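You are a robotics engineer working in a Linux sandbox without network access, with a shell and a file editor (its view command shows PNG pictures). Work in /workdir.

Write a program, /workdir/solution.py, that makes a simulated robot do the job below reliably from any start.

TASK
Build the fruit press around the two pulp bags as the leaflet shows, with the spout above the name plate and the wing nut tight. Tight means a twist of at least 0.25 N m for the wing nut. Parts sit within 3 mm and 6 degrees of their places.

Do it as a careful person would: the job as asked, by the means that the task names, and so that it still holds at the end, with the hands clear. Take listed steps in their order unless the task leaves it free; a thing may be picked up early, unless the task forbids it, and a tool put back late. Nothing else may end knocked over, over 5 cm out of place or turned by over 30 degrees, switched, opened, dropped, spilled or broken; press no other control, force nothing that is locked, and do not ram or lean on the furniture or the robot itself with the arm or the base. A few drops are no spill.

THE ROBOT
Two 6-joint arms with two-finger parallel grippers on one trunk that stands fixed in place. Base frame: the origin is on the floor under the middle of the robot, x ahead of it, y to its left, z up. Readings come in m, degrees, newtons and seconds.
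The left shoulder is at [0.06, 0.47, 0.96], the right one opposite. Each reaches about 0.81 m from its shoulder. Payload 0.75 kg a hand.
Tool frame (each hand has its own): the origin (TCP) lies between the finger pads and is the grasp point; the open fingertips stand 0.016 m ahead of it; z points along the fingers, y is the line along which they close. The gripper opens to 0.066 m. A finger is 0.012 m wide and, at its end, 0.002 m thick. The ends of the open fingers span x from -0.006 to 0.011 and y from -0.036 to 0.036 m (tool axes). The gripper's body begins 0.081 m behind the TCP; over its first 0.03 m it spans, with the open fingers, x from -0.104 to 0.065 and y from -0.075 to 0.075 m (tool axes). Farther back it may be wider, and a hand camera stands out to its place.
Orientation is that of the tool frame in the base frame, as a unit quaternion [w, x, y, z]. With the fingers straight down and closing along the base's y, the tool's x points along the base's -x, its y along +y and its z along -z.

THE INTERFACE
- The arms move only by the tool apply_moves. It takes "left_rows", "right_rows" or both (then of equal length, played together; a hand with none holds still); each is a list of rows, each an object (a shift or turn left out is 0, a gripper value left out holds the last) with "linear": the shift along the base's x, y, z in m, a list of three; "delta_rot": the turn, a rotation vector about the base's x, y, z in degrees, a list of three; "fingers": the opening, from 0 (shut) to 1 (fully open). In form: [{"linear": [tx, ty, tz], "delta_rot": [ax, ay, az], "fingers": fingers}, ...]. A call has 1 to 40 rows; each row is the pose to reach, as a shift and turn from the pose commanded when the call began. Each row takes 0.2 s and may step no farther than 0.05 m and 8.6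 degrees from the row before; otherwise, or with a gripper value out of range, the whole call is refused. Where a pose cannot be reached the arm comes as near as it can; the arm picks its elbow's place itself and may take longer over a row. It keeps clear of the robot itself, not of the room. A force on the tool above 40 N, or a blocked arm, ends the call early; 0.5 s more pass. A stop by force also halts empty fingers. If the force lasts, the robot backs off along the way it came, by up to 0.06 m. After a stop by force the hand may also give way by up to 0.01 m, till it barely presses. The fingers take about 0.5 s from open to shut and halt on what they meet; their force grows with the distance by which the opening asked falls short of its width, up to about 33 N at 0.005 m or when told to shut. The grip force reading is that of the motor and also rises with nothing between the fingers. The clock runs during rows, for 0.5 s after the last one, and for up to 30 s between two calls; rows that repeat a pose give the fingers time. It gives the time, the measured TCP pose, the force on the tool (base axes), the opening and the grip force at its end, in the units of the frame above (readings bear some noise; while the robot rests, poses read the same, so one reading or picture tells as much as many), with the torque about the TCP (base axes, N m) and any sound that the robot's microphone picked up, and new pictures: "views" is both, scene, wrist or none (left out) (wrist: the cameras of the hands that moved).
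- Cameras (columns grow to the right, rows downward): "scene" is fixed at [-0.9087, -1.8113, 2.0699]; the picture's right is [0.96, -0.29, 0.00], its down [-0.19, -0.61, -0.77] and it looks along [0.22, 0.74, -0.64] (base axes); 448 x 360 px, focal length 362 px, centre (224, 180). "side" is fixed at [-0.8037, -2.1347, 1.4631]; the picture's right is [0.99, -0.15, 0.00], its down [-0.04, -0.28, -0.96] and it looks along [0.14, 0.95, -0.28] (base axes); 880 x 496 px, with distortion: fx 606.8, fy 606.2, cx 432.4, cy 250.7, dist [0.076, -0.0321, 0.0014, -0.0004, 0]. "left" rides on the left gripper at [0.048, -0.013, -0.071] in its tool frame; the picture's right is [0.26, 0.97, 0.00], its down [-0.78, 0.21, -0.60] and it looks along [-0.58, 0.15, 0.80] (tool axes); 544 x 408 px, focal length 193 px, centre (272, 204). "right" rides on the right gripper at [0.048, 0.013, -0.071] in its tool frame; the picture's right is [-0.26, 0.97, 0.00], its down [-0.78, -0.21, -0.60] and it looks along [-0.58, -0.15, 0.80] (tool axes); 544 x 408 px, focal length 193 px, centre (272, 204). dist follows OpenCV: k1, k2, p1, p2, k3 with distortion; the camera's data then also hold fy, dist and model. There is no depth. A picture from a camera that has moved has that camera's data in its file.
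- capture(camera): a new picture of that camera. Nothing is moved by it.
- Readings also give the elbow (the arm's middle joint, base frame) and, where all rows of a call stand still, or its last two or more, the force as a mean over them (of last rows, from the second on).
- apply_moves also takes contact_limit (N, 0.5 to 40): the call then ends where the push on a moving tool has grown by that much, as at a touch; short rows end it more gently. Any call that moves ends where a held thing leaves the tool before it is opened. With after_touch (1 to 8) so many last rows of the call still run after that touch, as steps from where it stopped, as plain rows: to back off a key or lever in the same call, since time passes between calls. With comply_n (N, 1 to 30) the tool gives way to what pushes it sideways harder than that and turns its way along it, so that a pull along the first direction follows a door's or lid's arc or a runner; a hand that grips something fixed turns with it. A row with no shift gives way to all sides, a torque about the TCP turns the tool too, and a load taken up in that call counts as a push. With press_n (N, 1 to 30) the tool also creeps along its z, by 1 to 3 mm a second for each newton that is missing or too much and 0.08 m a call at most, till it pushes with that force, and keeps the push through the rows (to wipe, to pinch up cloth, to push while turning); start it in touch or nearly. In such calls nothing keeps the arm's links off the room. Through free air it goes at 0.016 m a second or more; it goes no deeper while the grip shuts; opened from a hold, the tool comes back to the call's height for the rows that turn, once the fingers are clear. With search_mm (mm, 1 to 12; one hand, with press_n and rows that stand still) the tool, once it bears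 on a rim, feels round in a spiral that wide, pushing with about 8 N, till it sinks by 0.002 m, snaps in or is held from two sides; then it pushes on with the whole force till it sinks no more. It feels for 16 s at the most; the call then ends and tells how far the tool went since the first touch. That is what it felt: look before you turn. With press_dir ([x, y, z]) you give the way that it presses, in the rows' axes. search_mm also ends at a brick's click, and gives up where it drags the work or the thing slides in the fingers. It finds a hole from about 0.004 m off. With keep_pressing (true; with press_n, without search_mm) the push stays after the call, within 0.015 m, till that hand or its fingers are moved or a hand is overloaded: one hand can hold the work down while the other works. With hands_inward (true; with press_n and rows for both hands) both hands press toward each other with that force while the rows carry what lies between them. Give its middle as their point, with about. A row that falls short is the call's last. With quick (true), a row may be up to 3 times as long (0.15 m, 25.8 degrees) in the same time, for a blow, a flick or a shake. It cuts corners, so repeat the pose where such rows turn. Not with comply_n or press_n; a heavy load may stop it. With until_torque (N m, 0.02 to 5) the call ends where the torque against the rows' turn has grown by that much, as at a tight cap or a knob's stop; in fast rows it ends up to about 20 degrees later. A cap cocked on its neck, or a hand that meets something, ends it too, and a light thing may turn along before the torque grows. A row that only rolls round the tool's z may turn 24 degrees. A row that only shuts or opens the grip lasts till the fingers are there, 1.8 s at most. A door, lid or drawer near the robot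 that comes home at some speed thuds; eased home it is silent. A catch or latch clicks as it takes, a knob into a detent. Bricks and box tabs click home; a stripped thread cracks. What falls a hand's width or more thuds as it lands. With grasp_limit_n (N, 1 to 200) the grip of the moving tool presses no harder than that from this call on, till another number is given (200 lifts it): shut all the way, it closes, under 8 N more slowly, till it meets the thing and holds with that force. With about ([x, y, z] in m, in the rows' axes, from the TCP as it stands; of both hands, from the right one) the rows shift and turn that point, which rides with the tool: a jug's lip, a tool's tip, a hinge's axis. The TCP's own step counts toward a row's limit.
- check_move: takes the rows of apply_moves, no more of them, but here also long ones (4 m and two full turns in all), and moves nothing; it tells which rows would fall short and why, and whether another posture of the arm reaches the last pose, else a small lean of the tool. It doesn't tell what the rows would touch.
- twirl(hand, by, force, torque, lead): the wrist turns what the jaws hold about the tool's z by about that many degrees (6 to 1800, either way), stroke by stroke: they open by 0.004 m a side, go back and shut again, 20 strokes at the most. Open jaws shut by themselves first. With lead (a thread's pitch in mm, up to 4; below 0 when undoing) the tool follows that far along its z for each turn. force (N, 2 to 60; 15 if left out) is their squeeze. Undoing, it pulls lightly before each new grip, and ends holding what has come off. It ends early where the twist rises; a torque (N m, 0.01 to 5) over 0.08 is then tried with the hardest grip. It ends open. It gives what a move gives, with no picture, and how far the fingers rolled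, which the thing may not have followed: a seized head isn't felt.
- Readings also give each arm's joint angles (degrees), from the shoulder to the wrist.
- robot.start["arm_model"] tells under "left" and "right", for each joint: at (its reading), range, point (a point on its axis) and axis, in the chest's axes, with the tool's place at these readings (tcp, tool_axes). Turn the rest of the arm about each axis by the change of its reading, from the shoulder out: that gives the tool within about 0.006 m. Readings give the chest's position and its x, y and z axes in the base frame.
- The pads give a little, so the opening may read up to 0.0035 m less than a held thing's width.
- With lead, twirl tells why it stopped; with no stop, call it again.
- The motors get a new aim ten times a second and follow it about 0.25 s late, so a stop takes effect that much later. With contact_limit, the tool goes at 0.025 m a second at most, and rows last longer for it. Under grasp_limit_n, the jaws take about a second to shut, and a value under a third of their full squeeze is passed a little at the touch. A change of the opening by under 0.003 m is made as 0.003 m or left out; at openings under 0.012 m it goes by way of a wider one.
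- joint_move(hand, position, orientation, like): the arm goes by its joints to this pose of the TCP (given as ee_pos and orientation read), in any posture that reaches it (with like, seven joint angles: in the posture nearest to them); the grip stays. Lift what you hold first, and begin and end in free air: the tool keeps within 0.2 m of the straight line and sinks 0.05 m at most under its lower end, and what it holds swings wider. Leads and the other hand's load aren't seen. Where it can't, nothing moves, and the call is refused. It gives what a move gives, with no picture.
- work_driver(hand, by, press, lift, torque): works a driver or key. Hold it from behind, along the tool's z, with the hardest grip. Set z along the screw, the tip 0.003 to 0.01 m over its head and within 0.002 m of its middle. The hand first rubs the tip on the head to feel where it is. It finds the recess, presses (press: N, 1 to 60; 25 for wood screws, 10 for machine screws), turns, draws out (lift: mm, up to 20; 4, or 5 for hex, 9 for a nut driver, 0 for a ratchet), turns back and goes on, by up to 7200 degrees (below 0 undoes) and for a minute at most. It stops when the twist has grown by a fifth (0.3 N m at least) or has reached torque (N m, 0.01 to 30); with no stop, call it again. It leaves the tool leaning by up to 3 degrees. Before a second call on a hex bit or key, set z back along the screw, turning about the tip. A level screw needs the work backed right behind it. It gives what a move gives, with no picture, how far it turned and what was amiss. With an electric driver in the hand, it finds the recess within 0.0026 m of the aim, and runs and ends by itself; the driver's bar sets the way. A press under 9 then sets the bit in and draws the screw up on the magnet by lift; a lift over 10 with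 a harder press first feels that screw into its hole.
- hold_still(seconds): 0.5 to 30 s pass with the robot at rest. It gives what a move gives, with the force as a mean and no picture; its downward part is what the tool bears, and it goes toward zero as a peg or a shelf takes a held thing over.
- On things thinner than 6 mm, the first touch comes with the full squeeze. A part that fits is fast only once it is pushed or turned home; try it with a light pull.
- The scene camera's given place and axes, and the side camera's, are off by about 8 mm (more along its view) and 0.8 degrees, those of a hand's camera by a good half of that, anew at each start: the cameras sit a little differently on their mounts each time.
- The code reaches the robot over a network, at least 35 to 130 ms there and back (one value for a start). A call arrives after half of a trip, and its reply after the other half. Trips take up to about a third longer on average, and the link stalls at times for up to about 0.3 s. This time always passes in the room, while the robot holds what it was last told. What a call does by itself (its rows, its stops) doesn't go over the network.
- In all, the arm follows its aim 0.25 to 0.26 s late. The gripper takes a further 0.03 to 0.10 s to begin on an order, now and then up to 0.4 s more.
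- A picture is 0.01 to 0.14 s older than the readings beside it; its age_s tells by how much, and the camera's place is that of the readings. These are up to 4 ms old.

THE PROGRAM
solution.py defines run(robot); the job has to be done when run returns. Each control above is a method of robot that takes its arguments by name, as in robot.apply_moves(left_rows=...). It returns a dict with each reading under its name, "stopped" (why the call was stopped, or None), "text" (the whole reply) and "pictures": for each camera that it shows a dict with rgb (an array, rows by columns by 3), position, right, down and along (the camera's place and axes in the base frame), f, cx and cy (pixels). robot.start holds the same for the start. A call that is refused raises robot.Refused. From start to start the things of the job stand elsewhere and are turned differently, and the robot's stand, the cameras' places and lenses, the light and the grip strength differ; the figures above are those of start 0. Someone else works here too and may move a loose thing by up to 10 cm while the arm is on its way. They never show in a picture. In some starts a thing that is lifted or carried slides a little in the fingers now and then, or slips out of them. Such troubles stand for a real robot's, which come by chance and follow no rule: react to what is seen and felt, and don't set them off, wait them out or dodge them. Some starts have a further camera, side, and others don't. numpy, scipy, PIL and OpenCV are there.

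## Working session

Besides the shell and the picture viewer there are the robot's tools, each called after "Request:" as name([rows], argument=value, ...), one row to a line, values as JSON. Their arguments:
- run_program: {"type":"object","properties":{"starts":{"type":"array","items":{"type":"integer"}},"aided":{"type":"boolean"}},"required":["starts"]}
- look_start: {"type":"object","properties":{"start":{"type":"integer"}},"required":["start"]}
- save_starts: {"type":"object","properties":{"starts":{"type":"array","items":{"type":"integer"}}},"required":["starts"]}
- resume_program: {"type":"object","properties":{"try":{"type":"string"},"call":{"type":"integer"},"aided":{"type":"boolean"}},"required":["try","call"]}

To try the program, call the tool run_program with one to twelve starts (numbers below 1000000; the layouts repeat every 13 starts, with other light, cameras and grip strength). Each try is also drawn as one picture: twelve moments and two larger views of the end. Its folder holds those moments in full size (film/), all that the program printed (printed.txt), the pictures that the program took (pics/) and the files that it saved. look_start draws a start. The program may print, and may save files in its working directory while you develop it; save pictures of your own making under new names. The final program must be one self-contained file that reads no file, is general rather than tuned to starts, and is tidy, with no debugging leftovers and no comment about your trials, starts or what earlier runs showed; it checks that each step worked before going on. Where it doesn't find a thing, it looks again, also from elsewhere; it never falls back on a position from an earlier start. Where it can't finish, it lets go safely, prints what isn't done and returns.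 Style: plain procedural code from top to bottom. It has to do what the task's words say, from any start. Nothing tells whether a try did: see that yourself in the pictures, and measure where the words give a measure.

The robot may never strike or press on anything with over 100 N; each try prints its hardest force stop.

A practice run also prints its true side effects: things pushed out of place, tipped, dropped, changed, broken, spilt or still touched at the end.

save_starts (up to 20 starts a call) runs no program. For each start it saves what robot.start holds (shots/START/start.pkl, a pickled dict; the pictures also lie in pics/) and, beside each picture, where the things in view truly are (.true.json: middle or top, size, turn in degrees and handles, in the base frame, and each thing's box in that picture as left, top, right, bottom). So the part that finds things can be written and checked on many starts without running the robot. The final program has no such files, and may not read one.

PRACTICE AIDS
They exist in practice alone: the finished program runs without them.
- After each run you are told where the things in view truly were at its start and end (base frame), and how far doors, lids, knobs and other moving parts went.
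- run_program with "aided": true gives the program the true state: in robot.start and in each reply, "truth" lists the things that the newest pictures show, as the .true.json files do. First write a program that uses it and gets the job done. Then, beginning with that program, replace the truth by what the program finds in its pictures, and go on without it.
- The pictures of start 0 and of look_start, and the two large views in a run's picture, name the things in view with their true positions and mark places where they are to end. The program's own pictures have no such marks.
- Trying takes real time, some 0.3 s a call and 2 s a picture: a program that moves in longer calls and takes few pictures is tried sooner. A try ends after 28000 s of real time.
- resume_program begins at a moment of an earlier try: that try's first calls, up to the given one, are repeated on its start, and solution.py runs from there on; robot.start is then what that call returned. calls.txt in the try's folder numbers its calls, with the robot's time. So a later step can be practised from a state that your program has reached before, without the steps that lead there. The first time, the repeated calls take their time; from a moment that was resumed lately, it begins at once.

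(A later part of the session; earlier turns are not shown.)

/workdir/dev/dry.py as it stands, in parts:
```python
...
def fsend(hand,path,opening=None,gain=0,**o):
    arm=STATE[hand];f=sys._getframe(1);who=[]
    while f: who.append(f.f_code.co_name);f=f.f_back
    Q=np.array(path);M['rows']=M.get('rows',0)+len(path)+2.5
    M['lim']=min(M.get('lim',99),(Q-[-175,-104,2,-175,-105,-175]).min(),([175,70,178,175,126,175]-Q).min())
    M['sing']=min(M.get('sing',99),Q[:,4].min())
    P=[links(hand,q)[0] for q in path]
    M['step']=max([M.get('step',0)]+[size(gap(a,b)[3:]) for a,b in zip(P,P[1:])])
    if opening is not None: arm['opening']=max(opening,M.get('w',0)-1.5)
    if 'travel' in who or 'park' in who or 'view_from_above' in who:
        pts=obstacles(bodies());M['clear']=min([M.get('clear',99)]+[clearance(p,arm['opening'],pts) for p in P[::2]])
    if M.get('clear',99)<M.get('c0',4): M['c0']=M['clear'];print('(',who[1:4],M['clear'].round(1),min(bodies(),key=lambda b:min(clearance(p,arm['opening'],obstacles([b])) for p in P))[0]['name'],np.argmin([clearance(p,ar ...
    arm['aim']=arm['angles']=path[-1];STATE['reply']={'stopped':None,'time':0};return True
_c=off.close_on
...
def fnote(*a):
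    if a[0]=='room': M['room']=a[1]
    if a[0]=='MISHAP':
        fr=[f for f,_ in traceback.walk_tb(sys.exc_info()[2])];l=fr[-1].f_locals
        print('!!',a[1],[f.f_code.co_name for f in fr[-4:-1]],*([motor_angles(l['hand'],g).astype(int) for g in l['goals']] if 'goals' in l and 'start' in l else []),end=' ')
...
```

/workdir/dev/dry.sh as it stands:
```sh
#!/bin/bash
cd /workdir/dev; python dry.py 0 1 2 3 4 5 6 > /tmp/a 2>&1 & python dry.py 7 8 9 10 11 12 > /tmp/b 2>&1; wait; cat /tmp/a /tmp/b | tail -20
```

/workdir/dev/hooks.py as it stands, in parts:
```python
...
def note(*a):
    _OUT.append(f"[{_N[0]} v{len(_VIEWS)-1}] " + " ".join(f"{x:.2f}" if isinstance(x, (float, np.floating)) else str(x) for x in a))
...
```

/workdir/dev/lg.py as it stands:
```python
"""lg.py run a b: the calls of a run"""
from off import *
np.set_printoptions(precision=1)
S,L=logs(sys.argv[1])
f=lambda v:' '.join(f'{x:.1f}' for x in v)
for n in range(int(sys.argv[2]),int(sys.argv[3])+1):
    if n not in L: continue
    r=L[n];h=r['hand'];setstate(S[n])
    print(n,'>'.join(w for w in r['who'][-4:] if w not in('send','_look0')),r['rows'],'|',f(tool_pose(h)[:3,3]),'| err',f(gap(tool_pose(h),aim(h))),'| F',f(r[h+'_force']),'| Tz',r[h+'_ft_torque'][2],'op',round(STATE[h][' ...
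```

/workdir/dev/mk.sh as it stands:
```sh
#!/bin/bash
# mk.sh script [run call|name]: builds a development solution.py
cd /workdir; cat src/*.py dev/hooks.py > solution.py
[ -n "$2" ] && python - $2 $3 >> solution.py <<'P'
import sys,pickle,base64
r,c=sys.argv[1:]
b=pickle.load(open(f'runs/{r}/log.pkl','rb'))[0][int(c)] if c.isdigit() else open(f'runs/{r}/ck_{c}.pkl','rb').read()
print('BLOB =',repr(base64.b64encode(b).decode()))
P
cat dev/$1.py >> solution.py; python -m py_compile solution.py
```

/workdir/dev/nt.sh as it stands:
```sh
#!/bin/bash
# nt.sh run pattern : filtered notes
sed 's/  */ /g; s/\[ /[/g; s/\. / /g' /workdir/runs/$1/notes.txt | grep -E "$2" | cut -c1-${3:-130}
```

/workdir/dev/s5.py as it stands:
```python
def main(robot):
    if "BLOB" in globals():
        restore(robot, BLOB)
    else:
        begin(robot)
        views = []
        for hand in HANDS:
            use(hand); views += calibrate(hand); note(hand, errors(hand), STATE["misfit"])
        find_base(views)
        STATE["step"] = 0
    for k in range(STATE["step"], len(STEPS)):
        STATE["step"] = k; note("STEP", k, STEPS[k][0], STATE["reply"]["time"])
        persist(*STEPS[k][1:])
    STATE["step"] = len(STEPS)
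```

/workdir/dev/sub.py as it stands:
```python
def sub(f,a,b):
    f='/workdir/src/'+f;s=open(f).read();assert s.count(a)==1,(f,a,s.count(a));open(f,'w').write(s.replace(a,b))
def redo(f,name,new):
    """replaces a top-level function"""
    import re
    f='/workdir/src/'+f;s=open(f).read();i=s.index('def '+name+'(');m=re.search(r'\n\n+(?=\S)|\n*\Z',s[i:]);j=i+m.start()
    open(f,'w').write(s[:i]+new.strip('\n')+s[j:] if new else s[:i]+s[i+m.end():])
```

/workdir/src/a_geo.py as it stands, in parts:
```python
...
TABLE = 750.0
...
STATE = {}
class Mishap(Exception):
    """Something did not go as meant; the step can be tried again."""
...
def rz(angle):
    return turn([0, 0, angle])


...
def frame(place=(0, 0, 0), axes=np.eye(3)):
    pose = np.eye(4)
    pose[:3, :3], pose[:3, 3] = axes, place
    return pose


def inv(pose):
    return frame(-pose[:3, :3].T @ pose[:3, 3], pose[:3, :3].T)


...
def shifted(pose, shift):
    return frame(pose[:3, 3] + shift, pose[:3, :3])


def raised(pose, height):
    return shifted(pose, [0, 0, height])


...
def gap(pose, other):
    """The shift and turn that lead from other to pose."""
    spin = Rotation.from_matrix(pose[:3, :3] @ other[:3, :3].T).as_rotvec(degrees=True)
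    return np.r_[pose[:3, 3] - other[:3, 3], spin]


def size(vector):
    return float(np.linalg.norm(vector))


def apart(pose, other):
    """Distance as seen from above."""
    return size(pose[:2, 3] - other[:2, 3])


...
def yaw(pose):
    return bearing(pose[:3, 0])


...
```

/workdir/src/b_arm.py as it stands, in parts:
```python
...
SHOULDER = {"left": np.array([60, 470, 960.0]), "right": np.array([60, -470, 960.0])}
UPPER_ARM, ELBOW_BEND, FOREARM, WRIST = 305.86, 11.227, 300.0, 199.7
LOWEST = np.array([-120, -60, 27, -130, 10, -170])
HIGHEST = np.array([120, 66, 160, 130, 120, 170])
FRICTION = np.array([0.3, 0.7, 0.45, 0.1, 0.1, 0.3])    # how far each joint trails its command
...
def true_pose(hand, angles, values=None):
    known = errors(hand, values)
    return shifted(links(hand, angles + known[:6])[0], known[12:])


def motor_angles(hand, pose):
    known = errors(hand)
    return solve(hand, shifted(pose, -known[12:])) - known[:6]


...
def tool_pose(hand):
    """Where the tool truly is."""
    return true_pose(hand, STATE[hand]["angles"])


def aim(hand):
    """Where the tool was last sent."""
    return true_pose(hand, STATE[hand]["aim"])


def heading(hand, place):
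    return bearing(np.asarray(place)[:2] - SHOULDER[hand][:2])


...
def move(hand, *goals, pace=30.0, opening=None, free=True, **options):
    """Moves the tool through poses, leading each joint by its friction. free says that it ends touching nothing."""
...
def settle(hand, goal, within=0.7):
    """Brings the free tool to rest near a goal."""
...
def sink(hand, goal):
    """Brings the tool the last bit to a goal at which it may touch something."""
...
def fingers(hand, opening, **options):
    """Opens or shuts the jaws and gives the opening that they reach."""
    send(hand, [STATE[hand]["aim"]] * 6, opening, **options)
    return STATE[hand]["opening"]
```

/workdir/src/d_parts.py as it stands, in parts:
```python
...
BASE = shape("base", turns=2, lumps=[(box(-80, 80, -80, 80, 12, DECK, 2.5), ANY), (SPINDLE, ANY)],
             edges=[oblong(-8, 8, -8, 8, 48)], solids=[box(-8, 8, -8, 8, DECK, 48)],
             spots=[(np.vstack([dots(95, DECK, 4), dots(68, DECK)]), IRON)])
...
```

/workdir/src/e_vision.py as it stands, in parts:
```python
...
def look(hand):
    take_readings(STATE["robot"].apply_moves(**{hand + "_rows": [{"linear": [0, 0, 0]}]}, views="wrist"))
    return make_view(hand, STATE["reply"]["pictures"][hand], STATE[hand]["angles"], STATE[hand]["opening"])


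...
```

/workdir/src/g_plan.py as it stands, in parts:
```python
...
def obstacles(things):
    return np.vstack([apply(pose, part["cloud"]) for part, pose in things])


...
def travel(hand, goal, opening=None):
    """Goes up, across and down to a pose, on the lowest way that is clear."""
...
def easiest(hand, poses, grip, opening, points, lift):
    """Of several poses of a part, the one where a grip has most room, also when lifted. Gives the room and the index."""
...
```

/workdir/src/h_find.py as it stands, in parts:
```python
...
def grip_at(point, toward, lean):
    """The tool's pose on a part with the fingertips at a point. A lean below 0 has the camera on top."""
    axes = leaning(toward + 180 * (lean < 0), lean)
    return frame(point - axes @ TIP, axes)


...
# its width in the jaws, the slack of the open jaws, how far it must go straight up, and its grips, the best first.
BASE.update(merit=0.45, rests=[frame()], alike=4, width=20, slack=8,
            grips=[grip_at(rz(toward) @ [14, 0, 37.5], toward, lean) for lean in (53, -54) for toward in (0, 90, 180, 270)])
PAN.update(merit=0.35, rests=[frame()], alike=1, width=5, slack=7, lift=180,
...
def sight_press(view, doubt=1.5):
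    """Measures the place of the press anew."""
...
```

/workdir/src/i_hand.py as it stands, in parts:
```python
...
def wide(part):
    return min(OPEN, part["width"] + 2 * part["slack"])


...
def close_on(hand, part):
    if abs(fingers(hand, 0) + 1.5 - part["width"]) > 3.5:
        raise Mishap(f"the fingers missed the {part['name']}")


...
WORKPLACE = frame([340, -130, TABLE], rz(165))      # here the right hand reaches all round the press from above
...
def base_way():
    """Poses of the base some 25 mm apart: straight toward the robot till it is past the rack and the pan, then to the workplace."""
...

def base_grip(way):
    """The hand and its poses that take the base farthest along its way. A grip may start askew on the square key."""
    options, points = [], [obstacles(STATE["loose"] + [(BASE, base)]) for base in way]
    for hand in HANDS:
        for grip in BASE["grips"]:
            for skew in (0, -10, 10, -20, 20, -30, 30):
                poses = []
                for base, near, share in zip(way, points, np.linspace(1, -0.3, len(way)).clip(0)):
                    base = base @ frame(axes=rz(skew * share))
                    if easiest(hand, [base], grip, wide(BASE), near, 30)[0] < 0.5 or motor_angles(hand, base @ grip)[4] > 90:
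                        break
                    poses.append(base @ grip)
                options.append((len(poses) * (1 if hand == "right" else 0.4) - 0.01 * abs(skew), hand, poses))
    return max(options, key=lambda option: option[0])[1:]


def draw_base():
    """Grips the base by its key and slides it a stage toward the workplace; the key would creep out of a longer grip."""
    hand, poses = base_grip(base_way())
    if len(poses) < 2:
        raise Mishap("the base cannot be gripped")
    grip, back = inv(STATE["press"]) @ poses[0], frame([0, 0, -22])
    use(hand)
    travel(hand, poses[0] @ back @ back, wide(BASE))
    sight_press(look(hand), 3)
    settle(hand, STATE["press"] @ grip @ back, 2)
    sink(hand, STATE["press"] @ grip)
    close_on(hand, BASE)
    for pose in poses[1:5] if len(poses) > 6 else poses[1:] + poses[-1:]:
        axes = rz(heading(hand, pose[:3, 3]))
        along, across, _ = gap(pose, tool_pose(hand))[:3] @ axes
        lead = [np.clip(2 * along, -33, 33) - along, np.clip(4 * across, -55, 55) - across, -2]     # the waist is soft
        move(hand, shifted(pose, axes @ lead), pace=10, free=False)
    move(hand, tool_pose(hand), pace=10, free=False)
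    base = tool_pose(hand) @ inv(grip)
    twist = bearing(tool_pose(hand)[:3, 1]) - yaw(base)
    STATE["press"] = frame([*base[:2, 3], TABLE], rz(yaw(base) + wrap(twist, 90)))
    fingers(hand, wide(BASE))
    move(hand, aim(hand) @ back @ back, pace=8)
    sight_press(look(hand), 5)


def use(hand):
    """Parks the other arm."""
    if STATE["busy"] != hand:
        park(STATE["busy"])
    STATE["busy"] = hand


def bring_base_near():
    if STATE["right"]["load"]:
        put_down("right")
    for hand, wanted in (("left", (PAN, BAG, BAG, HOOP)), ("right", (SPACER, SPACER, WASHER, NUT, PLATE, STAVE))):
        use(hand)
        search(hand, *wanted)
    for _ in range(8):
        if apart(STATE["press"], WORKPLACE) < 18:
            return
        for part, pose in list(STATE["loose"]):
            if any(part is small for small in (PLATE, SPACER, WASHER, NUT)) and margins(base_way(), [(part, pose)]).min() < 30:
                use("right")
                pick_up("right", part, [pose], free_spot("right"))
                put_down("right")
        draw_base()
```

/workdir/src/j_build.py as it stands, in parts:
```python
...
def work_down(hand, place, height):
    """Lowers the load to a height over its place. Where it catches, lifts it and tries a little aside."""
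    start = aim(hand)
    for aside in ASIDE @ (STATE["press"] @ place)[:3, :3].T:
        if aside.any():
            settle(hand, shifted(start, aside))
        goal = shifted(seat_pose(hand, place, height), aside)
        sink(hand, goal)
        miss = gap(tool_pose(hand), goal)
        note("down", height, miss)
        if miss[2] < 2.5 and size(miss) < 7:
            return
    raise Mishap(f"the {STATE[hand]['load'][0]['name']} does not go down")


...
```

```bash
cd /workdir/dev; python - <<'E'
from sub import *
sub('h_find.py','''            grips=[grip_at(rz(toward) @ [14, 0, 37.5], toward, lean) for lean in (53, -54) for toward in (0, 90, 180, 270)])''',
'''            grips=[grip_at([0, -13, 37.5], 270, 53)] + [grip_at(rz(toward) @ [20, 0, 58], toward, 52) for toward in (240, 215, 190)])''')
sub('h_find.py','rests=[frame()], alike=4, width=20, slack=8,','width=13, slack=10,')
redo('i_hand.py','base_grip','''
def base_grip(way):
    """The hand's poses along the next stage of a way. Only the square key turns the base, and it holds only from the side;
    where there is no room for that, the spindle is gripped."""
    points = [obstacles(STATE["loose"] + [(BASE, base)]) for base in way]
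    for grip in BASE["grips"]:
        poses = []
        for base, near in zip(way[:6 if grip is BASE["grips"][0] else 3], points):
            if easiest("right", [base], grip, wide(BASE), near, 30)[0] < 0.5:
                break
            poses.append(base @ grip)
        if len(poses) >= min(3, len(way)):
            return poses
    raise Mishap("the base cannot be gripped")
''')
sub('i_hand.py','''    """Grips the base by its key and slides it a stage toward the workplace; the key would creep out of a longer grip."""
    hand, poses = base_grip(base_way())
    if len(poses) < 2:
        raise Mishap("the base cannot be gripped")
''','''    """Slides the base, which is too heavy to lift, a stage toward the workplace."""
    hand, poses = "right", base_grip(base_way())
''')
sub('i_hand.py','''    close_on(hand, BASE)
    for pose in poses[1:5] if len(poses) > 6 else poses[1:] + poses[-1:]:''','''    if fingers(hand, 0) < 4:
        raise Mishap("the fingers missed the base")
    for pose in poses[1:] + poses[-1:]:''')
sub('i_hand.py','''        draw_base()
''','''        draw_base()
        note("BASE", gap(STATE["press"], WORKPLACE))
''')
sub('j_build.py','if miss[2] < 2.5 and size(miss) < 7:','if miss[2] < 3.5 and size(miss) < 7:')
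E
sed -i 's/if opening is not None: arm\[.opening.\]=max(opening,M.get(.w.,0)-1.5)/if opening is not None: arm["opening"]=max(opening,M.get("w",12)-1.5)/' dry.py; ./dry.sh; sed 's/len(STEPS)):/LAST):/' s5.py > s6.py; echo "LAST=1" >> s6.py; python lg.py 022_start3 80 83
```

```text
0: ( ['travel', 'draw_base', 'bring_base_near'] 0.6 base 0 5) !! a place is out of reach ['build_in', 'fetch', 'travel'] [ 55  64  27  26 116  46] [ 55  76  11  27 120  48] pan clear 0.6 base; lim 11.7 base; sing 9.9 base; step 6.3 base; t 336
1: ( ['travel', 'draw_base', 'bring_base_near'] -17.6 stave 29 33) room 3.9 stave; clear -17.6 base; lim 4.9 base; sing 16.0 pulp bag; step 6.6 hoop; t 1139
2: room 3.9 stave; clear 5.6 base; lim 5.9 stave; sing 18.0 stave; step 6.9 pulp bag; t 1276
3: !! a place is out of reach ['persist', 'bring_base_near', 'draw_base'] [  43   27  131  138   35 -162] base t 0
4: room 3.9 stave; clear 10.9 base; lim 5.9 stave; sing 17.0 pulp bag; step 6.6 pulp bag; t 1295
5: !! a place is out of reach ['persist', 'bring_base_near', 'draw_base'] [  43   26  133  136   37 -163] base t 0
6: !! a place is out of reach ['persist', 'bring_base_near', 'draw_base'] [  45   27  132  139   36 -163] base t 0
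7: room 3.9 stave; clear 11.3 stave; lim 5.9 stave; sing 18.4 stave; step 6.7 stave; t 1108
8: ( ['travel', 'draw_base', 'bring_base_near'] 0.7 stave 37 38) room -1.3 stave; clear 0.7 base; lim 3.5 stave; sing 15.9 pulp bag; step 7.1 hoop; t 1300
9: ( ['travel', 'draw_base', 'bring_base_near'] -4.3 stave 29 33) room 3.9 stave; clear -4.3 base; lim 5.0 base; sing 16.3 stave; step 6.7 hoop; t 1347
10: room 3.9 stave; clear 11.5 pulp bag; lim 5.9 stave; sing 17.8 pulp bag; step 6.7 hoop; t 1080
11: room 3.9 stave; clear 9.4 base; lim 3.5 pan; sing 17.9 stave; step 6.8 stave; t 1316
12: !! a place is out of reach ['persist', 'bring_base_near', 'draw_base'] [  43   27  131  135   36 -162] base t 0
80 put_down>sink>shake 13 | 274.4 -317.5 770.6 | err 3.0 1.2 2.7 0.3 -0.6 -0.1 | F 0.0 0.6 5.9 | Tz -0.05 op 46.5
81 put_down>let_go>fingers 6 | 274.3 -318.0 770.6 | err 2.9 0.7 2.7 0.2 -0.5 -0.2 | F -0.4 -1.0 1.9 | Tz 0.05 op 63.7
82 put_down>let_go>move 15 | 272.9 -317.6 806.8 | err 1.4 1.1 2.0 0.2 -0.0 -0.2 | F 0.3 0.6 -0.2 | Tz -0.02 op 63.7
83 draw_base>travel>move 9 | 272.4 -318.5 872.5 | err 0.9 0.3 1.5 0.2 -0.3 0.3 | F -0.7 -0.7 1.5 | Tz 0.03 op 63.7
```

```bash
cd /workdir/dev; python - <<'E'
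from sub import *
sub('b_arm.py','[-120, -60, 27, -130, 10, -170]','[-120, -60, 27, -150, 10, -170]')
sub('b_arm.py','[120, 66, 160, 130, 120, 170]','[120, 66, 160, 150, 120, 170]')
sub('h_find.py','''grips=[grip_at([0, -13, 37.5], 270, 53)] + [grip_at(rz(toward) @ [20, 0, 58], toward, 52) for toward in (240, 215, 190)])''',
'''grips=[grip_at([0, -13, 37.5], 270, lean) for lean in (53, -50)]
            + [grip_at(rz(toward) @ [20, 0, 58], toward, 56) for toward in (240, 215, 190, 170)])''')
redo('i_hand.py','base_grip','''
def drawn_back(pose):
    return raised(pose @ frame([0, 0, -25]), 15)


def base_grip(way):
    """The hand's poses along the next stage of a way. Only the square key turns the base, and it holds only from the side;
    where there is no room for that, the spindle is gripped."""
    points = [obstacles(STATE["loose"] + [(BASE, base)]) for base in way]
    for rank, grip in enumerate(BASE["grips"]):
        poses = []
        for base, near in zip(way[:6 if rank < 2 else 3], points):
            if min(easiest("right", [base], tool, wide(BASE), near, 10)[0] for tool in (grip, drawn_back(grip))) < 0.5:
                break
            poses.append(base @ grip)
        if len(poses) >= min(3, len(way)):
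            note("GRIP", rank, len(poses))
            return poses
    raise Mishap("the base cannot be gripped")
''')
redo('i_hand.py','draw_base','''
def draw_base(hand):
    """Slides the base, which is too heavy to lift, a stage toward the workplace."""
    poses = base_grip(base_way())
    grip = inv(STATE["press"]) @ poses[0]
    travel(hand, drawn_back(poses[0]), wide(BASE))
    sight_press(look(hand), 3)
    settle(hand, drawn_back(STATE["press"] @ grip), 2)
    sink(hand, STATE["press"] @ grip)
    if fingers(hand, 0) < 4:
        raise Mishap("the fingers missed the base")
    for pose in poses[1:] + poses[-1:]:
        q, waist = motor_angles(hand, raised(pose, -2)), STATE[hand]["angles"][0]
        most = np.degrees(55 / size(pose[:2, 3] - SHOULDER[hand][:2]))
        q[0] = waist + np.clip(4 * (q[0] - waist), -most, most)     # the waist is soft and needs a lead
        move(hand, true_pose(hand, q), pace=10, free=False)
    move(hand, tool_pose(hand), pace=10, free=False)
    base = tool_pose(hand) @ inv(grip)
    STATE["press"] = frame([*base[:2, 3], TABLE], rz(yaw(base)))
    fingers(hand, wide(BASE))
    move(hand, drawn_back(aim(hand)), pace=8)
    sight_press(look(hand), 5)
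''')
sub('i_hand.py','''                use("right")
                pick_up''','''                pick_up''')
sub('i_hand.py','        draw_base()\n','        draw_base("right")\n')
E
sed -i "s/    if a\[0\]=='room': M\['room'\]=a\[1\]/&\n    if a[0]=='GRIP': print(f'{a[1]}x{a[2]-1}',end=' ')/" dry.py; ./dry.sh
```

```text
0: 2x2 0x5 0x4 0x2 0x2 0x2 0x2 0x2 room 3.9 stave; clear 12.2 pulp bag; lim 5.9 stave; sing 11.8 base; step 6.6 stave; t 1268
1: 2x2 0x5 0x4 0x2 0x1 0x1 0x1 0x1 room 3.9 stave; clear 11.4 stave; lim 5.9 stave; sing 16.0 pulp bag; step 7.0 stave; t 1257
2: 2x2 0x5 room 2.1 stave; clear 12.4 pulp bag; lim 5.9 stave; sing 18.0 stave; step 7.0 pulp bag; t 1016
3: 2x2 0x5 0x2 room 3.9 stave; clear 11.0 pulp bag; lim 5.9 stave; sing 15.9 stave; step 6.9 stave; t 1097
4: 2x2 0x5 0x3 room 3.9 stave; clear 9.0 stave; lim 5.9 stave; sing 17.0 pulp bag; step 7.0 stave; t 1093
5: 0x5 0x4 0x2 0x2 0x2 0x2 0x2 0x2 room 0.4 pulp bag; clear 10.7 pulp bag; lim 3.5 pulp bag; sing 19.2 stave; step 6.8 stave; t 1280
6: 2x2 0x5 0x2 0x2 room 3.9 stave; clear 9.8 stave; lim 5.9 stave; sing 16.5 stave; step 6.7 stave; t 1180
7: 0x5 0x2 room 3.9 stave; clear 12.0 pulp bag; lim 5.9 stave; sing 18.4 stave; step 6.8 stave; t 1068
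8: 0x5 ( ['travel', 'draw_base', 'bring_base_near'] 3.3 stave 34 38) 0x3 room 3.9 stave; clear 3.3 base; lim 5.9 stave; sing 15.9 pulp bag; step 6.7 hoop; t 1061
9: 0x5 0x5 0x1 0x2 0x2 0x2 0x2 0x2 room -0.1 pulp bag; clear 7.2 base; lim 3.1 pulp bag; sing 13.8 pulp bag; step 6.8 stave; t 1273
10: 0x5 0x3 room 3.9 stave; clear 11.9 pulp bag; lim 5.9 stave; sing 17.8 pulp bag; step 6.9 hoop; t 1077
11: 2x2 0x5 0x2 0x2 0x1 0x1 0x1 0x1 room 3.9 stave; clear 4.4 base; lim 3.5 pan; sing 17.9 stave; step 7.0 pulp bag; t 1226
12: 0x5 0x2 0x1 0x1 0x1 0x1 0x1 0x1 room 3.9 stave; clear 11.2 stave; lim 5.9 stave; sing 19.5 stave; step 6.7 hoop; t 1208
```

```bash
cd /workdir/dev; python - <<'E'
s=open('dry.py').read()
s=s.replace("    arm['aim']=arm['angles']=path[-1];","    if who[1]=='draw_base' and who[0]=='move' and arm['opening']<20: path[-1]=path[-1].copy();path[-1][0]=arm['angles'][0]+(path[-1][0]-arm['angles'][0])/4\n    arm['aim']=arm['angles']=path[-1];")
open('dry.py','w').write(s)
E
./dry.sh | cut -c1-110; ./mk.sh s6 022_start3 82
```

```text
0: 2x2 0x5 0x4 0x2 0x2 0x2 0x2 0x2 room 3.9 stave; clear 12.2 pulp bag; lim 5.9 stave; sing 11.8 base; step 6.
1: 2x2 0x5 0x4 0x2 0x1 0x1 0x1 0x1 room 3.9 stave; clear 11.4 stave; lim 5.9 stave; sing 16.0 pulp bag; step 7
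2: 2x2 0x5 0x2 room 3.9 stave; clear 11.6 pulp bag; lim 5.9 stave; sing 18.0 stave; step 6.9 stave; t 1032
3: 2x2 0x5 0x2 room 3.9 stave; clear 11.0 pulp bag; lim 5.9 stave; sing 15.9 stave; step 6.9 stave; t 1097
4: 2x2 0x5 0x3 room 3.9 stave; clear 9.0 stave; lim 5.9 stave; sing 17.0 pulp bag; step 7.0 stave; t 1093
5: 0x5 0x4 0x2 0x2 0x2 0x2 0x2 0x2 room 0.4 pulp bag; clear 10.7 pulp bag; lim 3.5 pulp bag; sing 19.2 stave; 
6: 2x2 0x5 0x2 0x2 room 3.9 stave; clear 9.8 stave; lim 5.9 stave; sing 16.5 stave; step 6.7 stave; t 1180
7: 0x5 0x2 room 3.9 stave; clear 12.0 pulp bag; lim 5.9 stave; sing 18.4 stave; step 6.8 stave; t 1068
8: 0x5 ( ['travel', 'draw_base', 'bring_base_near'] 3.3 stave 34 38) 0x3 room 3.9 stave; clear 3.3 base; lim 5
9: 0x5 0x5 0x1 0x2 0x2 0x2 0x2 0x2 room -0.1 pulp bag; clear 7.2 base; lim 3.1 pulp bag; sing 13.8 pulp bag; s
10: 0x5 0x3 room 3.9 stave; clear 11.9 pulp bag; lim 5.9 stave; sing 17.8 pulp bag; step 6.9 hoop; t 1077
11: 2x2 0x5 0x2 0x2 0x1 0x1 0x1 0x1 room 3.9 stave; clear 4.4 base; lim 3.5 pan; sing 17.9 stave; step 7.0 pul
12: 0x5 0x2 0x1 0x1 0x1 0x1 0x1 0x1 room 3.9 stave; clear 11.2 stave; lim 5.9 stave; sing 19.5 stave; step 6.7
```

```bash
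cd /workdir/dev; sed -i "s/who\[0\]=='move' and arm\['opening'\]<20/who[0]=='move' and not gain/" dry.py; ./dry.sh | cut -c1-70
```

```text
0: 2x2 0x5 0x5 room 3.9 stave; clear 11.8 pulp bag; lim 5.9 stave; sin
1: 2x2 0x5 0x3 room 3.9 stave; clear 8.7 stave; lim 5.9 stave; sing 16
2: 2x2 0x5 0x2 room 3.9 stave; clear 11.6 pulp bag; lim 5.9 stave; sin
3: 2x2 0x5 0x4 0x2 room 3.9 stave; clear 11.8 pulp bag; lim 5.9 stave;
4: 2x2 0x5 0x2 room 3.9 stave; clear 8.5 stave; lim 5.9 stave; sing 17
5: 0x5 0x3 room 3.9 stave; clear 11.8 pulp bag; lim 5.9 stave; sing 19
6: 2x2 0x5 0x3 room 3.9 stave; clear 11.8 pulp bag; lim 5.9 stave; sin
7: 0x5 0x2 room 3.9 stave; clear 11.8 pulp bag; lim 5.9 stave; sing 18
8: 0x5 ( ['travel', 'draw_base', 'bring_base_near'] 3.3 stave 34 38) 0
9: 0x5 0x5 room 3.9 stave; clear 7.2 base; lim 5.0 base; sing 15.7 pul
10: 0x5 0x2 room 3.9 stave; clear 11.8 pulp bag; lim 5.9 stave; sing 1
11: 2x2 2x2 0x5 0x3 0x2 room 3.9 stave; clear 7.5 base; lim 3.5 pan; s
12: 0x5 0x2 room 3.9 stave; clear 11.8 pulp bag; lim 5.9 stave; sing 1
```

Request:
resume_program(try="022_start3", call=82)

```text
start 3: the program ran to its end; ended at 553 s after 125 calls; force stops 0; side effects: none; picture: runs/023_start3/film.png
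truly, at the start (base frame, m): press base middle [0.561, -0.191, 0.851], turned -86.0 degrees; juice pan middle [0.506, 0.014, 0.763], turned -88.0 degrees; pulp bag middle [0.711, 0.178, 0.781], turned 14.0 degrees; pulp bag middle [0.696, 0.236, 0.781], turned 14.0 degrees; basket stave middle [0.564, -0.336, 0.798], turned -89.0 degrees; basket stave middle [0.565, -0.388, 0.798], turned -89.0 degrees; basket stave middle [0.566, -0.44, 0.798], turned -89.0 degrees; basket stave middle [0.567, -0.492, 0.798], turned -89.0 degrees; basket stave middle [0.62, -0.335, 0.798], turned -89.0 degrees; basket stave middle [0.621, -0.387, 0.798], turned -89.0 degrees; basket stave middle [0.622, -0.439, 0.798], turned -89.0 degrees; basket stave middle [0.623, -0.491, 0.798], turned -89.0 degrees; basket hoop middle [0.419, 0.235, 0.758], turned -88.0 degrees; pressing plate middle [0.537, -0.585, 0.765], turned -79.0 degrees; spacer block middle [0.402, -0.247, 0.759], turned -91.0 degrees; spacer block middle [0.49, -0.349, 0.759], turned -91.0 degrees
truly, at the end (base frame, m): press base middle [0.384, -0.164, 0.851], turned -103.0 degrees; juice pan middle [0.506, 0.014, 0.763], turned -88.0 degrees; pulp bag middle [0.711, 0.178, 0.781], turned 14.0 degrees; pulp bag middle [0.696, 0.236, 0.781], turned 14.0 degrees; basket stave middle [0.564, -0.336, 0.798], turned -89.0 degrees; basket stave middle [0.565, -0.388, 0.798], turned -89.0 degrees; basket stave middle [0.566, -0.44, 0.798], turned -89.0 degrees; basket stave middle [0.567, -0.492, 0.798], turned -89.0 degrees; basket stave middle [0.62, -0.335, 0.798], turned -89.0 degrees; basket stave middle [0.621, -0.387, 0.798], turned -89.0 degrees; basket stave middle [0.622, -0.439, 0.798], turned -89.0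 degrees; basket stave middle [0.623, -0.491, 0.798], turned -89.0 degrees; basket hoop middle [0.419, 0.235, 0.758], turned -88.0 degrees; pressing plate middle [0.537, -0.585, 0.765], turned -79.0 degrees; spacer block middle [0.276, -0.319, 0.759], turned -89.0 degrees; spacer block middle [0.49, -0.349, 0.759], turned -91.0 degrees
```

```bash
cd /workdir/dev; ./nt.sh 023_start3 "." 100 | head -40; python lg.py 023_start3 90 125 1 | grep -E "near>draw_base>move|fingers" | cut -c1-4,35-170
```

```text
[82 v-1] STEP 0 base 256.10
[85 v-1] GRIP 2 3
[88 v0] sight_press base 0.46 0.66 [-0.7 -0.7 1.1 -0 0 1.6]
[100 v1] sight_press base 0.43 0.61 [-0.7 -0.1 0.9 -0.1 -0.1 2.1]
[100 v1] BASE [180.7 -62.4 0.9 0 0 15.8]
[100 v1] GRIP 0 6
[103 v2] sight_press base 0.50 0.70 [-1 -1.2 1.3 -0.1 0.1 2.7]
[118 v3] sight_press base 0.51 0.72 [-1 -2.2 1.6 -0.1 0.2 10.4]
[118 v3] BASE [105.2 -59.1 1.6 0 0 10.7]
[118 v3] GRIP 0 6
[120 v4] sight_press base 0.53 0.74 [-0.2 0.1 0.8 -0.3 0.2 -0.8]
[134 v5] sight_press base 0.50 0.70 [-1.2 -1.9 0.9 -0.2 0 14.6]
[134 v5] BASE [58.6 -49.2 0.9 0 0 4.6]
[134 v5] GRIP 0 5
[136 v6] sight_press base 0.51 0.72 [-0.3 0 0.9 -0.3 0.1 -0.6]
[149 v7] sight_press base 0.52 0.73 [-1.8 -4.5 1.1 -0.2 -0.1 11.4]
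[149 v7] BASE [49.1 -45.1 1.1 0 0 3.3]
[149 v7] GRIP 0 4
[151 v8] sight_press base 0.53 0.76 [0.2 0.4 0.6 -0.3 0.2 -0.7]
[164 v9] sight_press base 0.52 0.74 [-1.2 -3.5 1.3 -0.2 0 10.7]
[164 v9] BASE [48.1 -46.3 1.3 0 0 2.1]
[164 v9] GRIP 0 4
[166 v10] sight_press base 0.53 0.75 [0.8 0.6 0.7 -0.2 0.1 0.6]
[179 v11] sight_press base 0.51 0.73 [-0.3 -2.5 1.3 -0.2 -0 11.7]
[179 v11] BASE [48.2 -45 1.3 0 0 3.1]
[179 v11] GRIP 0 4
[181 v12] sight_press base 0.52 0.74 [0.4 1.3 0.6 -0.3 0.1 -0.9]
[193 v13] sight_press base 0.50 0.71 [-0.8 -3.4 1.1 -0.2 -0 10.7]
[193 v13] BASE [43.5 -40.2 1.1 0 0 2.8]
[193 v13] GRIP 0 4
[195 v14] sight_press base 0.52 0.73 [-0.3 0.4 0.8 -0.2 0.2 -1.3]
[207 v15] sight_press base 0.51 0.72 [-0.6 -3.4 1.1 -0.2 0.1 9.6]
[207 v15] BASE [38.5 -36.2 1.1 0 0 2.6]
[207 v15] real 153.53 cpu 5.54
93 brs 6 | 561.3 -182.2 821.1 | err -0.2 0.6 0.2 0.1 -0.0 0.1 | F -0.3 0.2 0.7 | Tz -0.09 op 7.3 | dq 0.1 0.0 -0.0 0.1 0.0 -0.1 q [  18   41
94 b11 | 547.2 -184.5 821.3 | err 27.6 -33.3 3.4 -0.2 -0.8 -4.8 | F 15.6 -2.0 -0.4 | Tz 0.29 op 7.3 | dq -4.0 -0.0 -0.8 0.4 -0.9 -0.1 q [  1
95 b8 | 524.8 -183.8 821.6 | err 29.0 -32.4 3.7 -0.3 -0.6 -5.1 | F 14.5 -4.1 0.1 | Tz 0.15 op 7.3 | dq -4.1 -0.1 -1.0 0.1 -1.2 0.5 q [  21  
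96 b9 | 524.7 -184.3 821.7 | err 9.0 -3.8 3.9 -0.1 -0.8 -1.3 | F 8.4 5.7 0.5 | Tz -0.01 op 7.3 | dq -0.4 -0.1 -0.8 0.6 -0.8 -0.1 q [  21   3
97 b6 | 525.1 -184.3 821.6 | err 0.4 0.0 -0.1 -0.3 0.0 -0.0 | F 0.7 -1.4 0.4 | Tz 0.05 op 7.3 | dq 0.1 -0.0 -0.1 -0.3 -0.4 0.3 q [  21   35 
98 brs 6 | 525.0 -184.4 821.8 | err 0.3 -0.1 0.1 -0.3 0.0 -0.0 | F 0.4 0.0 -1.0 | Tz -0.12 op 33.3 | dq 0.1 -0.1 -0.1 -0.4 -0.4 0.3 q [  21 
99 b10 | 516.1 -202.2 851.3 | err 2.4 -0.2 0.7 0.3 -0.2 -0.6 | F 0.7 0.1 -0.8 | Tz 0.01 op 33.3 | dq -0.0 0.1 -0.2 0.9 -0.1 -0.5 q [  19   2
108 ers 6 | 519.5 -191.1 802.1 | err 1.8 -0.9 -0.1 0.0 -0.0 -0.0 | F -0.1 -1.6 0.4 | Tz 0.0 op 15.7 | dq -0.2 0.2 -0.5 -0.1 0.2 0.1 q [  14 
109  11 | 509.0 -190.8 802.2 | err 31.3 -28.4 3.4 -0.3 -1.8 -4.8 | F 15.9 -4.6 0.5 | Tz 0.4 op 16.4 | dq -3.9 0.1 -1.4 0.1 -1.3 0.0 q [  15 
110  8 | 491.2 -189.1 802.7 | err 38.1 -35.1 4.0 -0.2 -1.8 -6.4 | F 17.1 -6.5 0.3 | Tz 0.26 op 16.4 | dq -5.0 -0.1 -1.1 0.7 -1.4 -0.2 q [  1
111  7 | 473.6 -186.5 802.8 | err 37.1 -32.8 4.2 -0.3 -1.9 -6.5 | F 17.0 -5.9 0.0 | Tz 0.36 op 16.4 | dq -4.8 -0.3 -0.8 1.2 -1.8 -0.6 q [  1
112  7 | 458.3 -185.2 803.3 | err 38.7 -33.0 4.9 -0.3 -1.9 -6.2 | F 15.2 -7.0 0.5 | Tz 0.31 op 16.4 | dq -5.1 -0.3 -1.1 0.7 -1.5 -0.4 q [  1
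113  6 | 444.8 -183.9 803.7 | err 39.0 -30.7 5.4 0.0 -1.6 -6.4 | F 14.8 -7.4 -0.3 | Tz 0.3 op 16.4 | dq -5.1 -0.2 -1.2 1.2 -1.2 -0.5 q [  21
114  6 | 444.9 -183.6 803.5 | err 48.3 -40.2 5.2 -0.0 -1.7 -8.1 | F 15.8 -13.0 -0.5 | Tz 0.39 op 16.4 | dq -6.6 -0.2 -1.2 1.3 -1.3 -0.6 q [ 
115  13 | 445.0 -184.2 803.9 | err 0.1 -0.6 0.4 -0.4 -0.4 0.5 | F -3.2 -2.4 1.1 | Tz 0.3 op 16.4 | dq -0.0 -0.1 -0.1 -0.8 -0.2 0.0 q [  21  
116 ers 6 | 445.4 -184.2 804.2 | err 0.5 -0.6 0.7 -0.2 -0.1 0.2 | F -3.6 -0.9 2.0 | Tz 0.03 op 33.3 | dq -0.1 -0.1 -0.2 -0.7 -0.1 0.4 q [  2
117  10 | 439.7 -202.1 831.8 | err 0.5 0.7 -1.7 -0.1 0.1 -0.1 | F 3.7 2.0 -2.2 | Tz -0.06 op 33.3 | dq 0.1 0.3 -0.2 0.1 -0.2 0.1 q [  19   2
124 ers 6 | 445.7 -187.2 802.6 | err 0.4 -0.4 0.3 0.1 -0.2 -0.1 | F 0.6 -1.5 0.2 | Tz 0.16 op 15.7 | dq -0.1 -0.0 0.1 0.3 0.0 -0.4 q [  18  
125  11 | 440.1 -184.3 802.3 | err 35.2 -31.9 3.1 -0.3 -1.6 -6.4 | F 11.6 -8.9 -0.5 | Tz 0.03 op 16.1 | dq -5.0 -0.4 -0.4 1.4 -1.4 -0.9 q [ 
```

```bash
cd /workdir/dev; python - <<'E'
from sub import *
sub('i_hand.py','''    for pose in poses[1:] + poses[-1:]:
        q, waist = motor_angles(hand, raised(pose, -2)), STATE[hand]["angles"][0]
        most = np.degrees(55 / size(pose[:2, 3] - SHOULDER[hand][:2]))
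        q[0] = waist + np.clip(4 * (q[0] - waist), -most, most)     # the waist is soft and needs a lead
        move(hand, true_pose(hand, q), pace=10, free=False)
''','''    for pose in poses[1:]:
        haul(hand, pose)
''')
sub('i_hand.py','''def draw_base(hand):''','''def haul(hand, pose):
    """Moves the tool against the friction of the base. The soft waist needs a lead, and gets on only while the arm saws to and fro."""
    outward = rz(heading(hand, pose[:3, 3]))
    most = np.degrees(52 / size(pose[:2, 3] - SHOULDER[hand][:2]))
    for stroke in (-4, 18, -18, 18, -18):
        q, waist = motor_angles(hand, shifted(pose, outward @ [stroke, 0, -2])), STATE[hand]["angles"][0]
        if stroke > 0 and abs(q[0] - waist) < 0.2 * most:
            return
        q[0] = waist + np.clip(4 * (q[0] - waist), -most, most)
        move(hand, true_pose(hand, q), pace=10, free=False)


def draw_base(hand):''')
sub('i_hand.py','''        if apart(STATE["press"], WORKPLACE) < 18:''','''        if apart(STATE["press"], WORKPLACE) < 18 and abs(gap(STATE["press"], WORKPLACE)[5]) < 6:''')
E
./dry.sh | cut -c1-50 | grep -E '!|\('; ./mk.sh s6 022_start3 82
```

```text
0: 2x2 0x5 0x5 0x2 0x2 0x2 0x2 0x2 !! the pan need
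8: 0x5 ( ['travel', 'draw_base', 'bring_base_near'
9: 0x5 0x5 0x2 0x2 0x2 0x2 0x2 0x2 !! the pan need
10: 0x5 0x2 0x2 0x2 0x2 0x2 0x2 0x2 !! the pan nee
```

Request:
resume_program(try="022_start3", call=82)

```text
start 3: the program ran to its end; ended at 621 s after 135 calls; force stops 2, the hardest at 42 N; side effects: none; picture: runs/024_start3/film.png
truly, at the start (base frame, m): press base middle [0.561, -0.191, 0.851], turned -86.0 degrees; juice pan middle [0.506, 0.014, 0.763], turned -88.0 degrees; pulp bag middle [0.711, 0.178, 0.781], turned 14.0 degrees; pulp bag middle [0.696, 0.236, 0.781], turned 14.0 degrees; basket stave middle [0.564, -0.336, 0.798], turned -89.0 degrees; basket stave middle [0.565, -0.388, 0.798], turned -89.0 degrees; basket stave middle [0.566, -0.44, 0.798], turned -89.0 degrees; basket stave middle [0.567, -0.492, 0.798], turned -89.0 degrees; basket stave middle [0.62, -0.335, 0.798], turned -89.0 degrees; basket stave middle [0.621, -0.387, 0.798], turned -89.0 degrees; basket stave middle [0.622, -0.439, 0.798], turned -89.0 degrees; basket stave middle [0.623, -0.491, 0.798], turned -89.0 degrees; basket hoop middle [0.419, 0.235, 0.758], turned -88.0 degrees; pressing plate middle [0.537, -0.585, 0.765], turned -79.0 degrees; spacer block middle [0.402, -0.247, 0.759], turned -91.0 degrees; spacer block middle [0.49, -0.349, 0.759], turned -91.0 degrees
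truly, at the end (base frame, m): press base middle [0.311, -0.141, 0.851], turned -140.0 degrees; juice pan middle [0.506, 0.014, 0.763], turned -88.0 degrees; pulp bag middle [0.711, 0.178, 0.781], turned 14.0 degrees; pulp bag middle [0.696, 0.236, 0.781], turned 14.0 degrees; basket stave middle [0.564, -0.336, 0.798], turned -89.0 degrees; basket stave middle [0.565, -0.388, 0.798], turned -89.0 degrees; basket stave middle [0.566, -0.44, 0.798], turned -89.0 degrees; basket stave middle [0.567, -0.492, 0.798], turned -89.0 degrees; basket stave middle [0.62, -0.335, 0.798], turned -89.0 degrees; basket stave middle [0.621, -0.387, 0.798], turned -89.0 degrees; basket stave middle [0.622, -0.439, 0.798], turned -89.0 degrees; basket stave middle [0.623, -0.491, 0.798], turned -89.0 degrees; basket hoop middle [0.419, 0.235, 0.758], turned -88.0 degrees; pressing plate middle [0.537, -0.585, 0.765], turned -79.0 degrees; spacer block middle [0.276, -0.319, 0.759], turned -89.0 degrees; spacer block middle [0.49, -0.349, 0.759], turned -91.0 degrees
RuntimeError: the press is not where it was
```

```bash
cd /workdir/dev; ./nt.sh 024_start3 "." 100 | head -40; python lg.py 024_start3 90 165 | grep -E "haul" | sed 's/bring.*move//; s/| err.*| F/F/'
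```

```text
[82 v-1] STEP 0 base 256.10
[85 v-1] GRIP 2 3
[88 v0] sight_press base 0.47 0.67 [-0.6 -1 1 -0.1 -0.1 0.3]
[98 v1] sight_press base 0.43 0.61 [-0.8 0.5 0.9 0.1 0.2 5.3]
[98 v1] BASE [177.3 -65.7 0.9 0 0 18.6]
[98 v1] GRIP 2 3
[100 v2] sight_press base 0.52 0.74 [0.3 0.4 -0.1 0 0.2 0.1]
[112 v3] sight_press base 0.45 0.64 [-7.9 -12 0.5 0.1 0 -6.3]
[112 v3] BASE [112.9 -75.9 0.5 0 0 8 ]
[112 v3] GRIP 0 6
[115 v4] sight_press base 0.53 0.76 [-0.9 -0.7 1.9 -0.2 0.2 -1.8]
[144 v5] sight_press base 0.33 0.47 [-4.4 -11.9 0.7 0.1 0.1 -4.2]
[144 v5] BASE [7 -33.7 0.7 0 0 -3.5]
[144 v5] GRIP 0 3
[146 v6] sight_press base 0.37 0.52 [-0.4 -2.3 0.7 0.1 -0 -1.7]
[151 v6] STOPPED stopped in row 9 (right hand): the force on the tool passed its limit at 40 N (the 
[151 v6] MISHAP stopped in row 9 (right hand): the force on the tool passed its limit at 40 N (the r
[158 v7] find_press base 0.71 0.72 [2.2 3.5 -1.4 -0.3 -0.1 -16.2]
[160 v7] GRIP 3 3
[164 v8] sight_press base 0.53 0.74 [-2.4 -2.3 1.3 -0.3 0.2 -0.4]
[179 v9] sight_press base 0.35 0.50 [-11.2 -4.6 0 0.1 -0 -3.4]
[179 v9] BASE [-18.6 -10.7 0 0 0 -2.5]
[179 v9] GRIP 0 2
[185 v10] sight_press base 0.36 0.51 [-3 0.8 1.1 0.1 0 0.7]
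[191 v10] STOPPED stopped in row 8 (right hand): the force on the tool passed its limit at 42 N (the
[191 v10] MISHAP stopped in row 8 (right hand): the force on the tool passed its limit at 42 N (the 
[198 v11] find_press base 0.68 0.69 [0.8 0.2 -2 -0.3 -0.2 -25.8]
[200 v11] GRIP 3 2
[204 v12] sight_press base 0.54 0.76 [-1 -2.9 1.2 -0.3 0.1 -0.4]
[217 v13] sight_press base 0.24 0.34 [3.8 -2.7 -0.3 -0.1 0 -3 ]
[217 v13] MISHAP the press is not where it was
[217 v13] Traceback (most recent call last):
 File "solution.py", line 1481, in run
 main(_Proxy(robot))
 ~~~~^^^^^^^^^^^^^^^
 File "solution.py", line 1501, in main
 persist(*STEPS[k][1:])
 ~~~~~~~^^^^^^^^^^^^^^^
 File "solution.py", line 1405, in persist
 raise RuntimeError(trouble)
93 draw_base>haul>move 12 | 543.4 -186.1 820.1 F 14.2 -3.0 -0.5 | Tz 0.23 op 7.3
94 draw_base>haul>move 7 | 521.6 -187.8 820.4 F 15.5 -2.9 -1.2 | Tz 0.21 op 7.7
105 draw_base>haul>move 12 | 501.6 -190.6 822.1 F 15.0 -2.2 -0.5 | Tz 0.08 op 7.3
106 draw_base>haul>move 7 | 484.8 -191.0 822.4 F 15.2 -0.8 -0.9 | Tz 0.16 op 7.3
107 draw_base>haul>move 8 | 483.7 -163.4 821.3 F -10.0 -13.6 2.3 | Tz -0.23 op 3.8
108 draw_base>haul>move 15 | 463.9 -187.4 822.6 F 4.4 15.4 -5.5 | Tz -0.17 op 4.2
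120 draw_base>haul>move 11 | 450.3 -204.1 802.4 F 13.9 -9.3 0.6 | Tz 0.18 op 16.1
121 draw_base>haul>move 7 | 454.2 -191.4 801.4 F -4.3 -22.1 5.3 | Tz 0.24 op 14.0
122 draw_base>haul>move 11 | 430.3 -204.7 801.9 F 9.9 7.2 -0.6 | Tz -0.06 op 14.3
123 draw_base>haul>move 11 | 445.0 -177.6 803.1 F -5.2 -17.4 4.9 | Tz 0.31 op 12.6
124 draw_base>haul>move 15 | 428.5 -206.4 802.0 F 0.9 14.2 0.0 | Tz -0.11 op 14.0
125 draw_base>haul>move 13 | 428.8 -204.3 802.1 F -3.9 -20.3 7.0 | Tz -0.01 op 13.6
126 draw_base>haul>move 7 | 436.6 -180.7 802.7 F -8.4 -21.3 8.9 | Tz -0.07 op 12.9
127 draw_base>haul>move 9 | 412.0 -190.2 801.6 F 10.6 4.0 -5.5 | Tz -0.27 op 13.3
128 draw_base>haul>move 10 | 434.0 -170.9 803.0 F -0.7 -17.9 4.8 | Tz 0.11 op 12.6
129 draw_base>haul>move 13 | 411.6 -192.6 801.4 F 6.7 13.6 0.1 | Tz -0.03 op 13.3
130 draw_base>haul>move 12 | 412.4 -191.2 801.8 F -2.7 -21.7 4.1 | Tz 0.05 op 13.3
131 draw_base>haul>move 7 | 426.7 -174.9 802.7 F -4.0 -22.0 7.3 | Tz 0.17 op 12.6
132 draw_base>haul>move 10 | 384.7 -169.7 801.7 F 11.2 -4.3 -0.1 | Tz -0.18 op 14.7
133 draw_base>haul>move 6 | 386.7 -165.7 802.5 F 0.8 -18.7 4.9 | Tz -0.26 op 13.3
134 draw_base>haul>move 7 | 395.8 -145.1 802.8 F -1.4 -19.7 7.1 | Tz -0.06 op 12.3
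135 draw_base>haul>move 12 | 373.0 -166.9 801.9 F 2.6 9.7 -0.4 | Tz -0.34 op 14.7
136 draw_base>haul>move 13 | 398.8 -146.5 803.1 F 1.2 -18.9 4.0 | Tz 0.03 op 12.6
137 draw_base>haul>move 12 | 374.7 -167.3 801.6 F 6.8 10.1 0.1 | Tz -0.35 op 13.6
138 draw_base>haul>move 10 | 376.7 -162.2 802.4 F 0.0 -18.0 4.4 | Tz -0.03 op 12.6
139 draw_base>haul>move 8 | 384.0 -139.5 803.1 F -1.8 -21.1 8.4 | Tz 0.1 op 11.9
140 draw_base>haul>move 9 | 351.7 -150.1 802.1 F 6.2 -1.0 0.0 | Tz -0.35 op 15.7
151 draw_base>haul>move 11 | 349.5 -160.8 801.0 F -4.0 -5.7 7.2 | Tz -0.29 op 17.8
```

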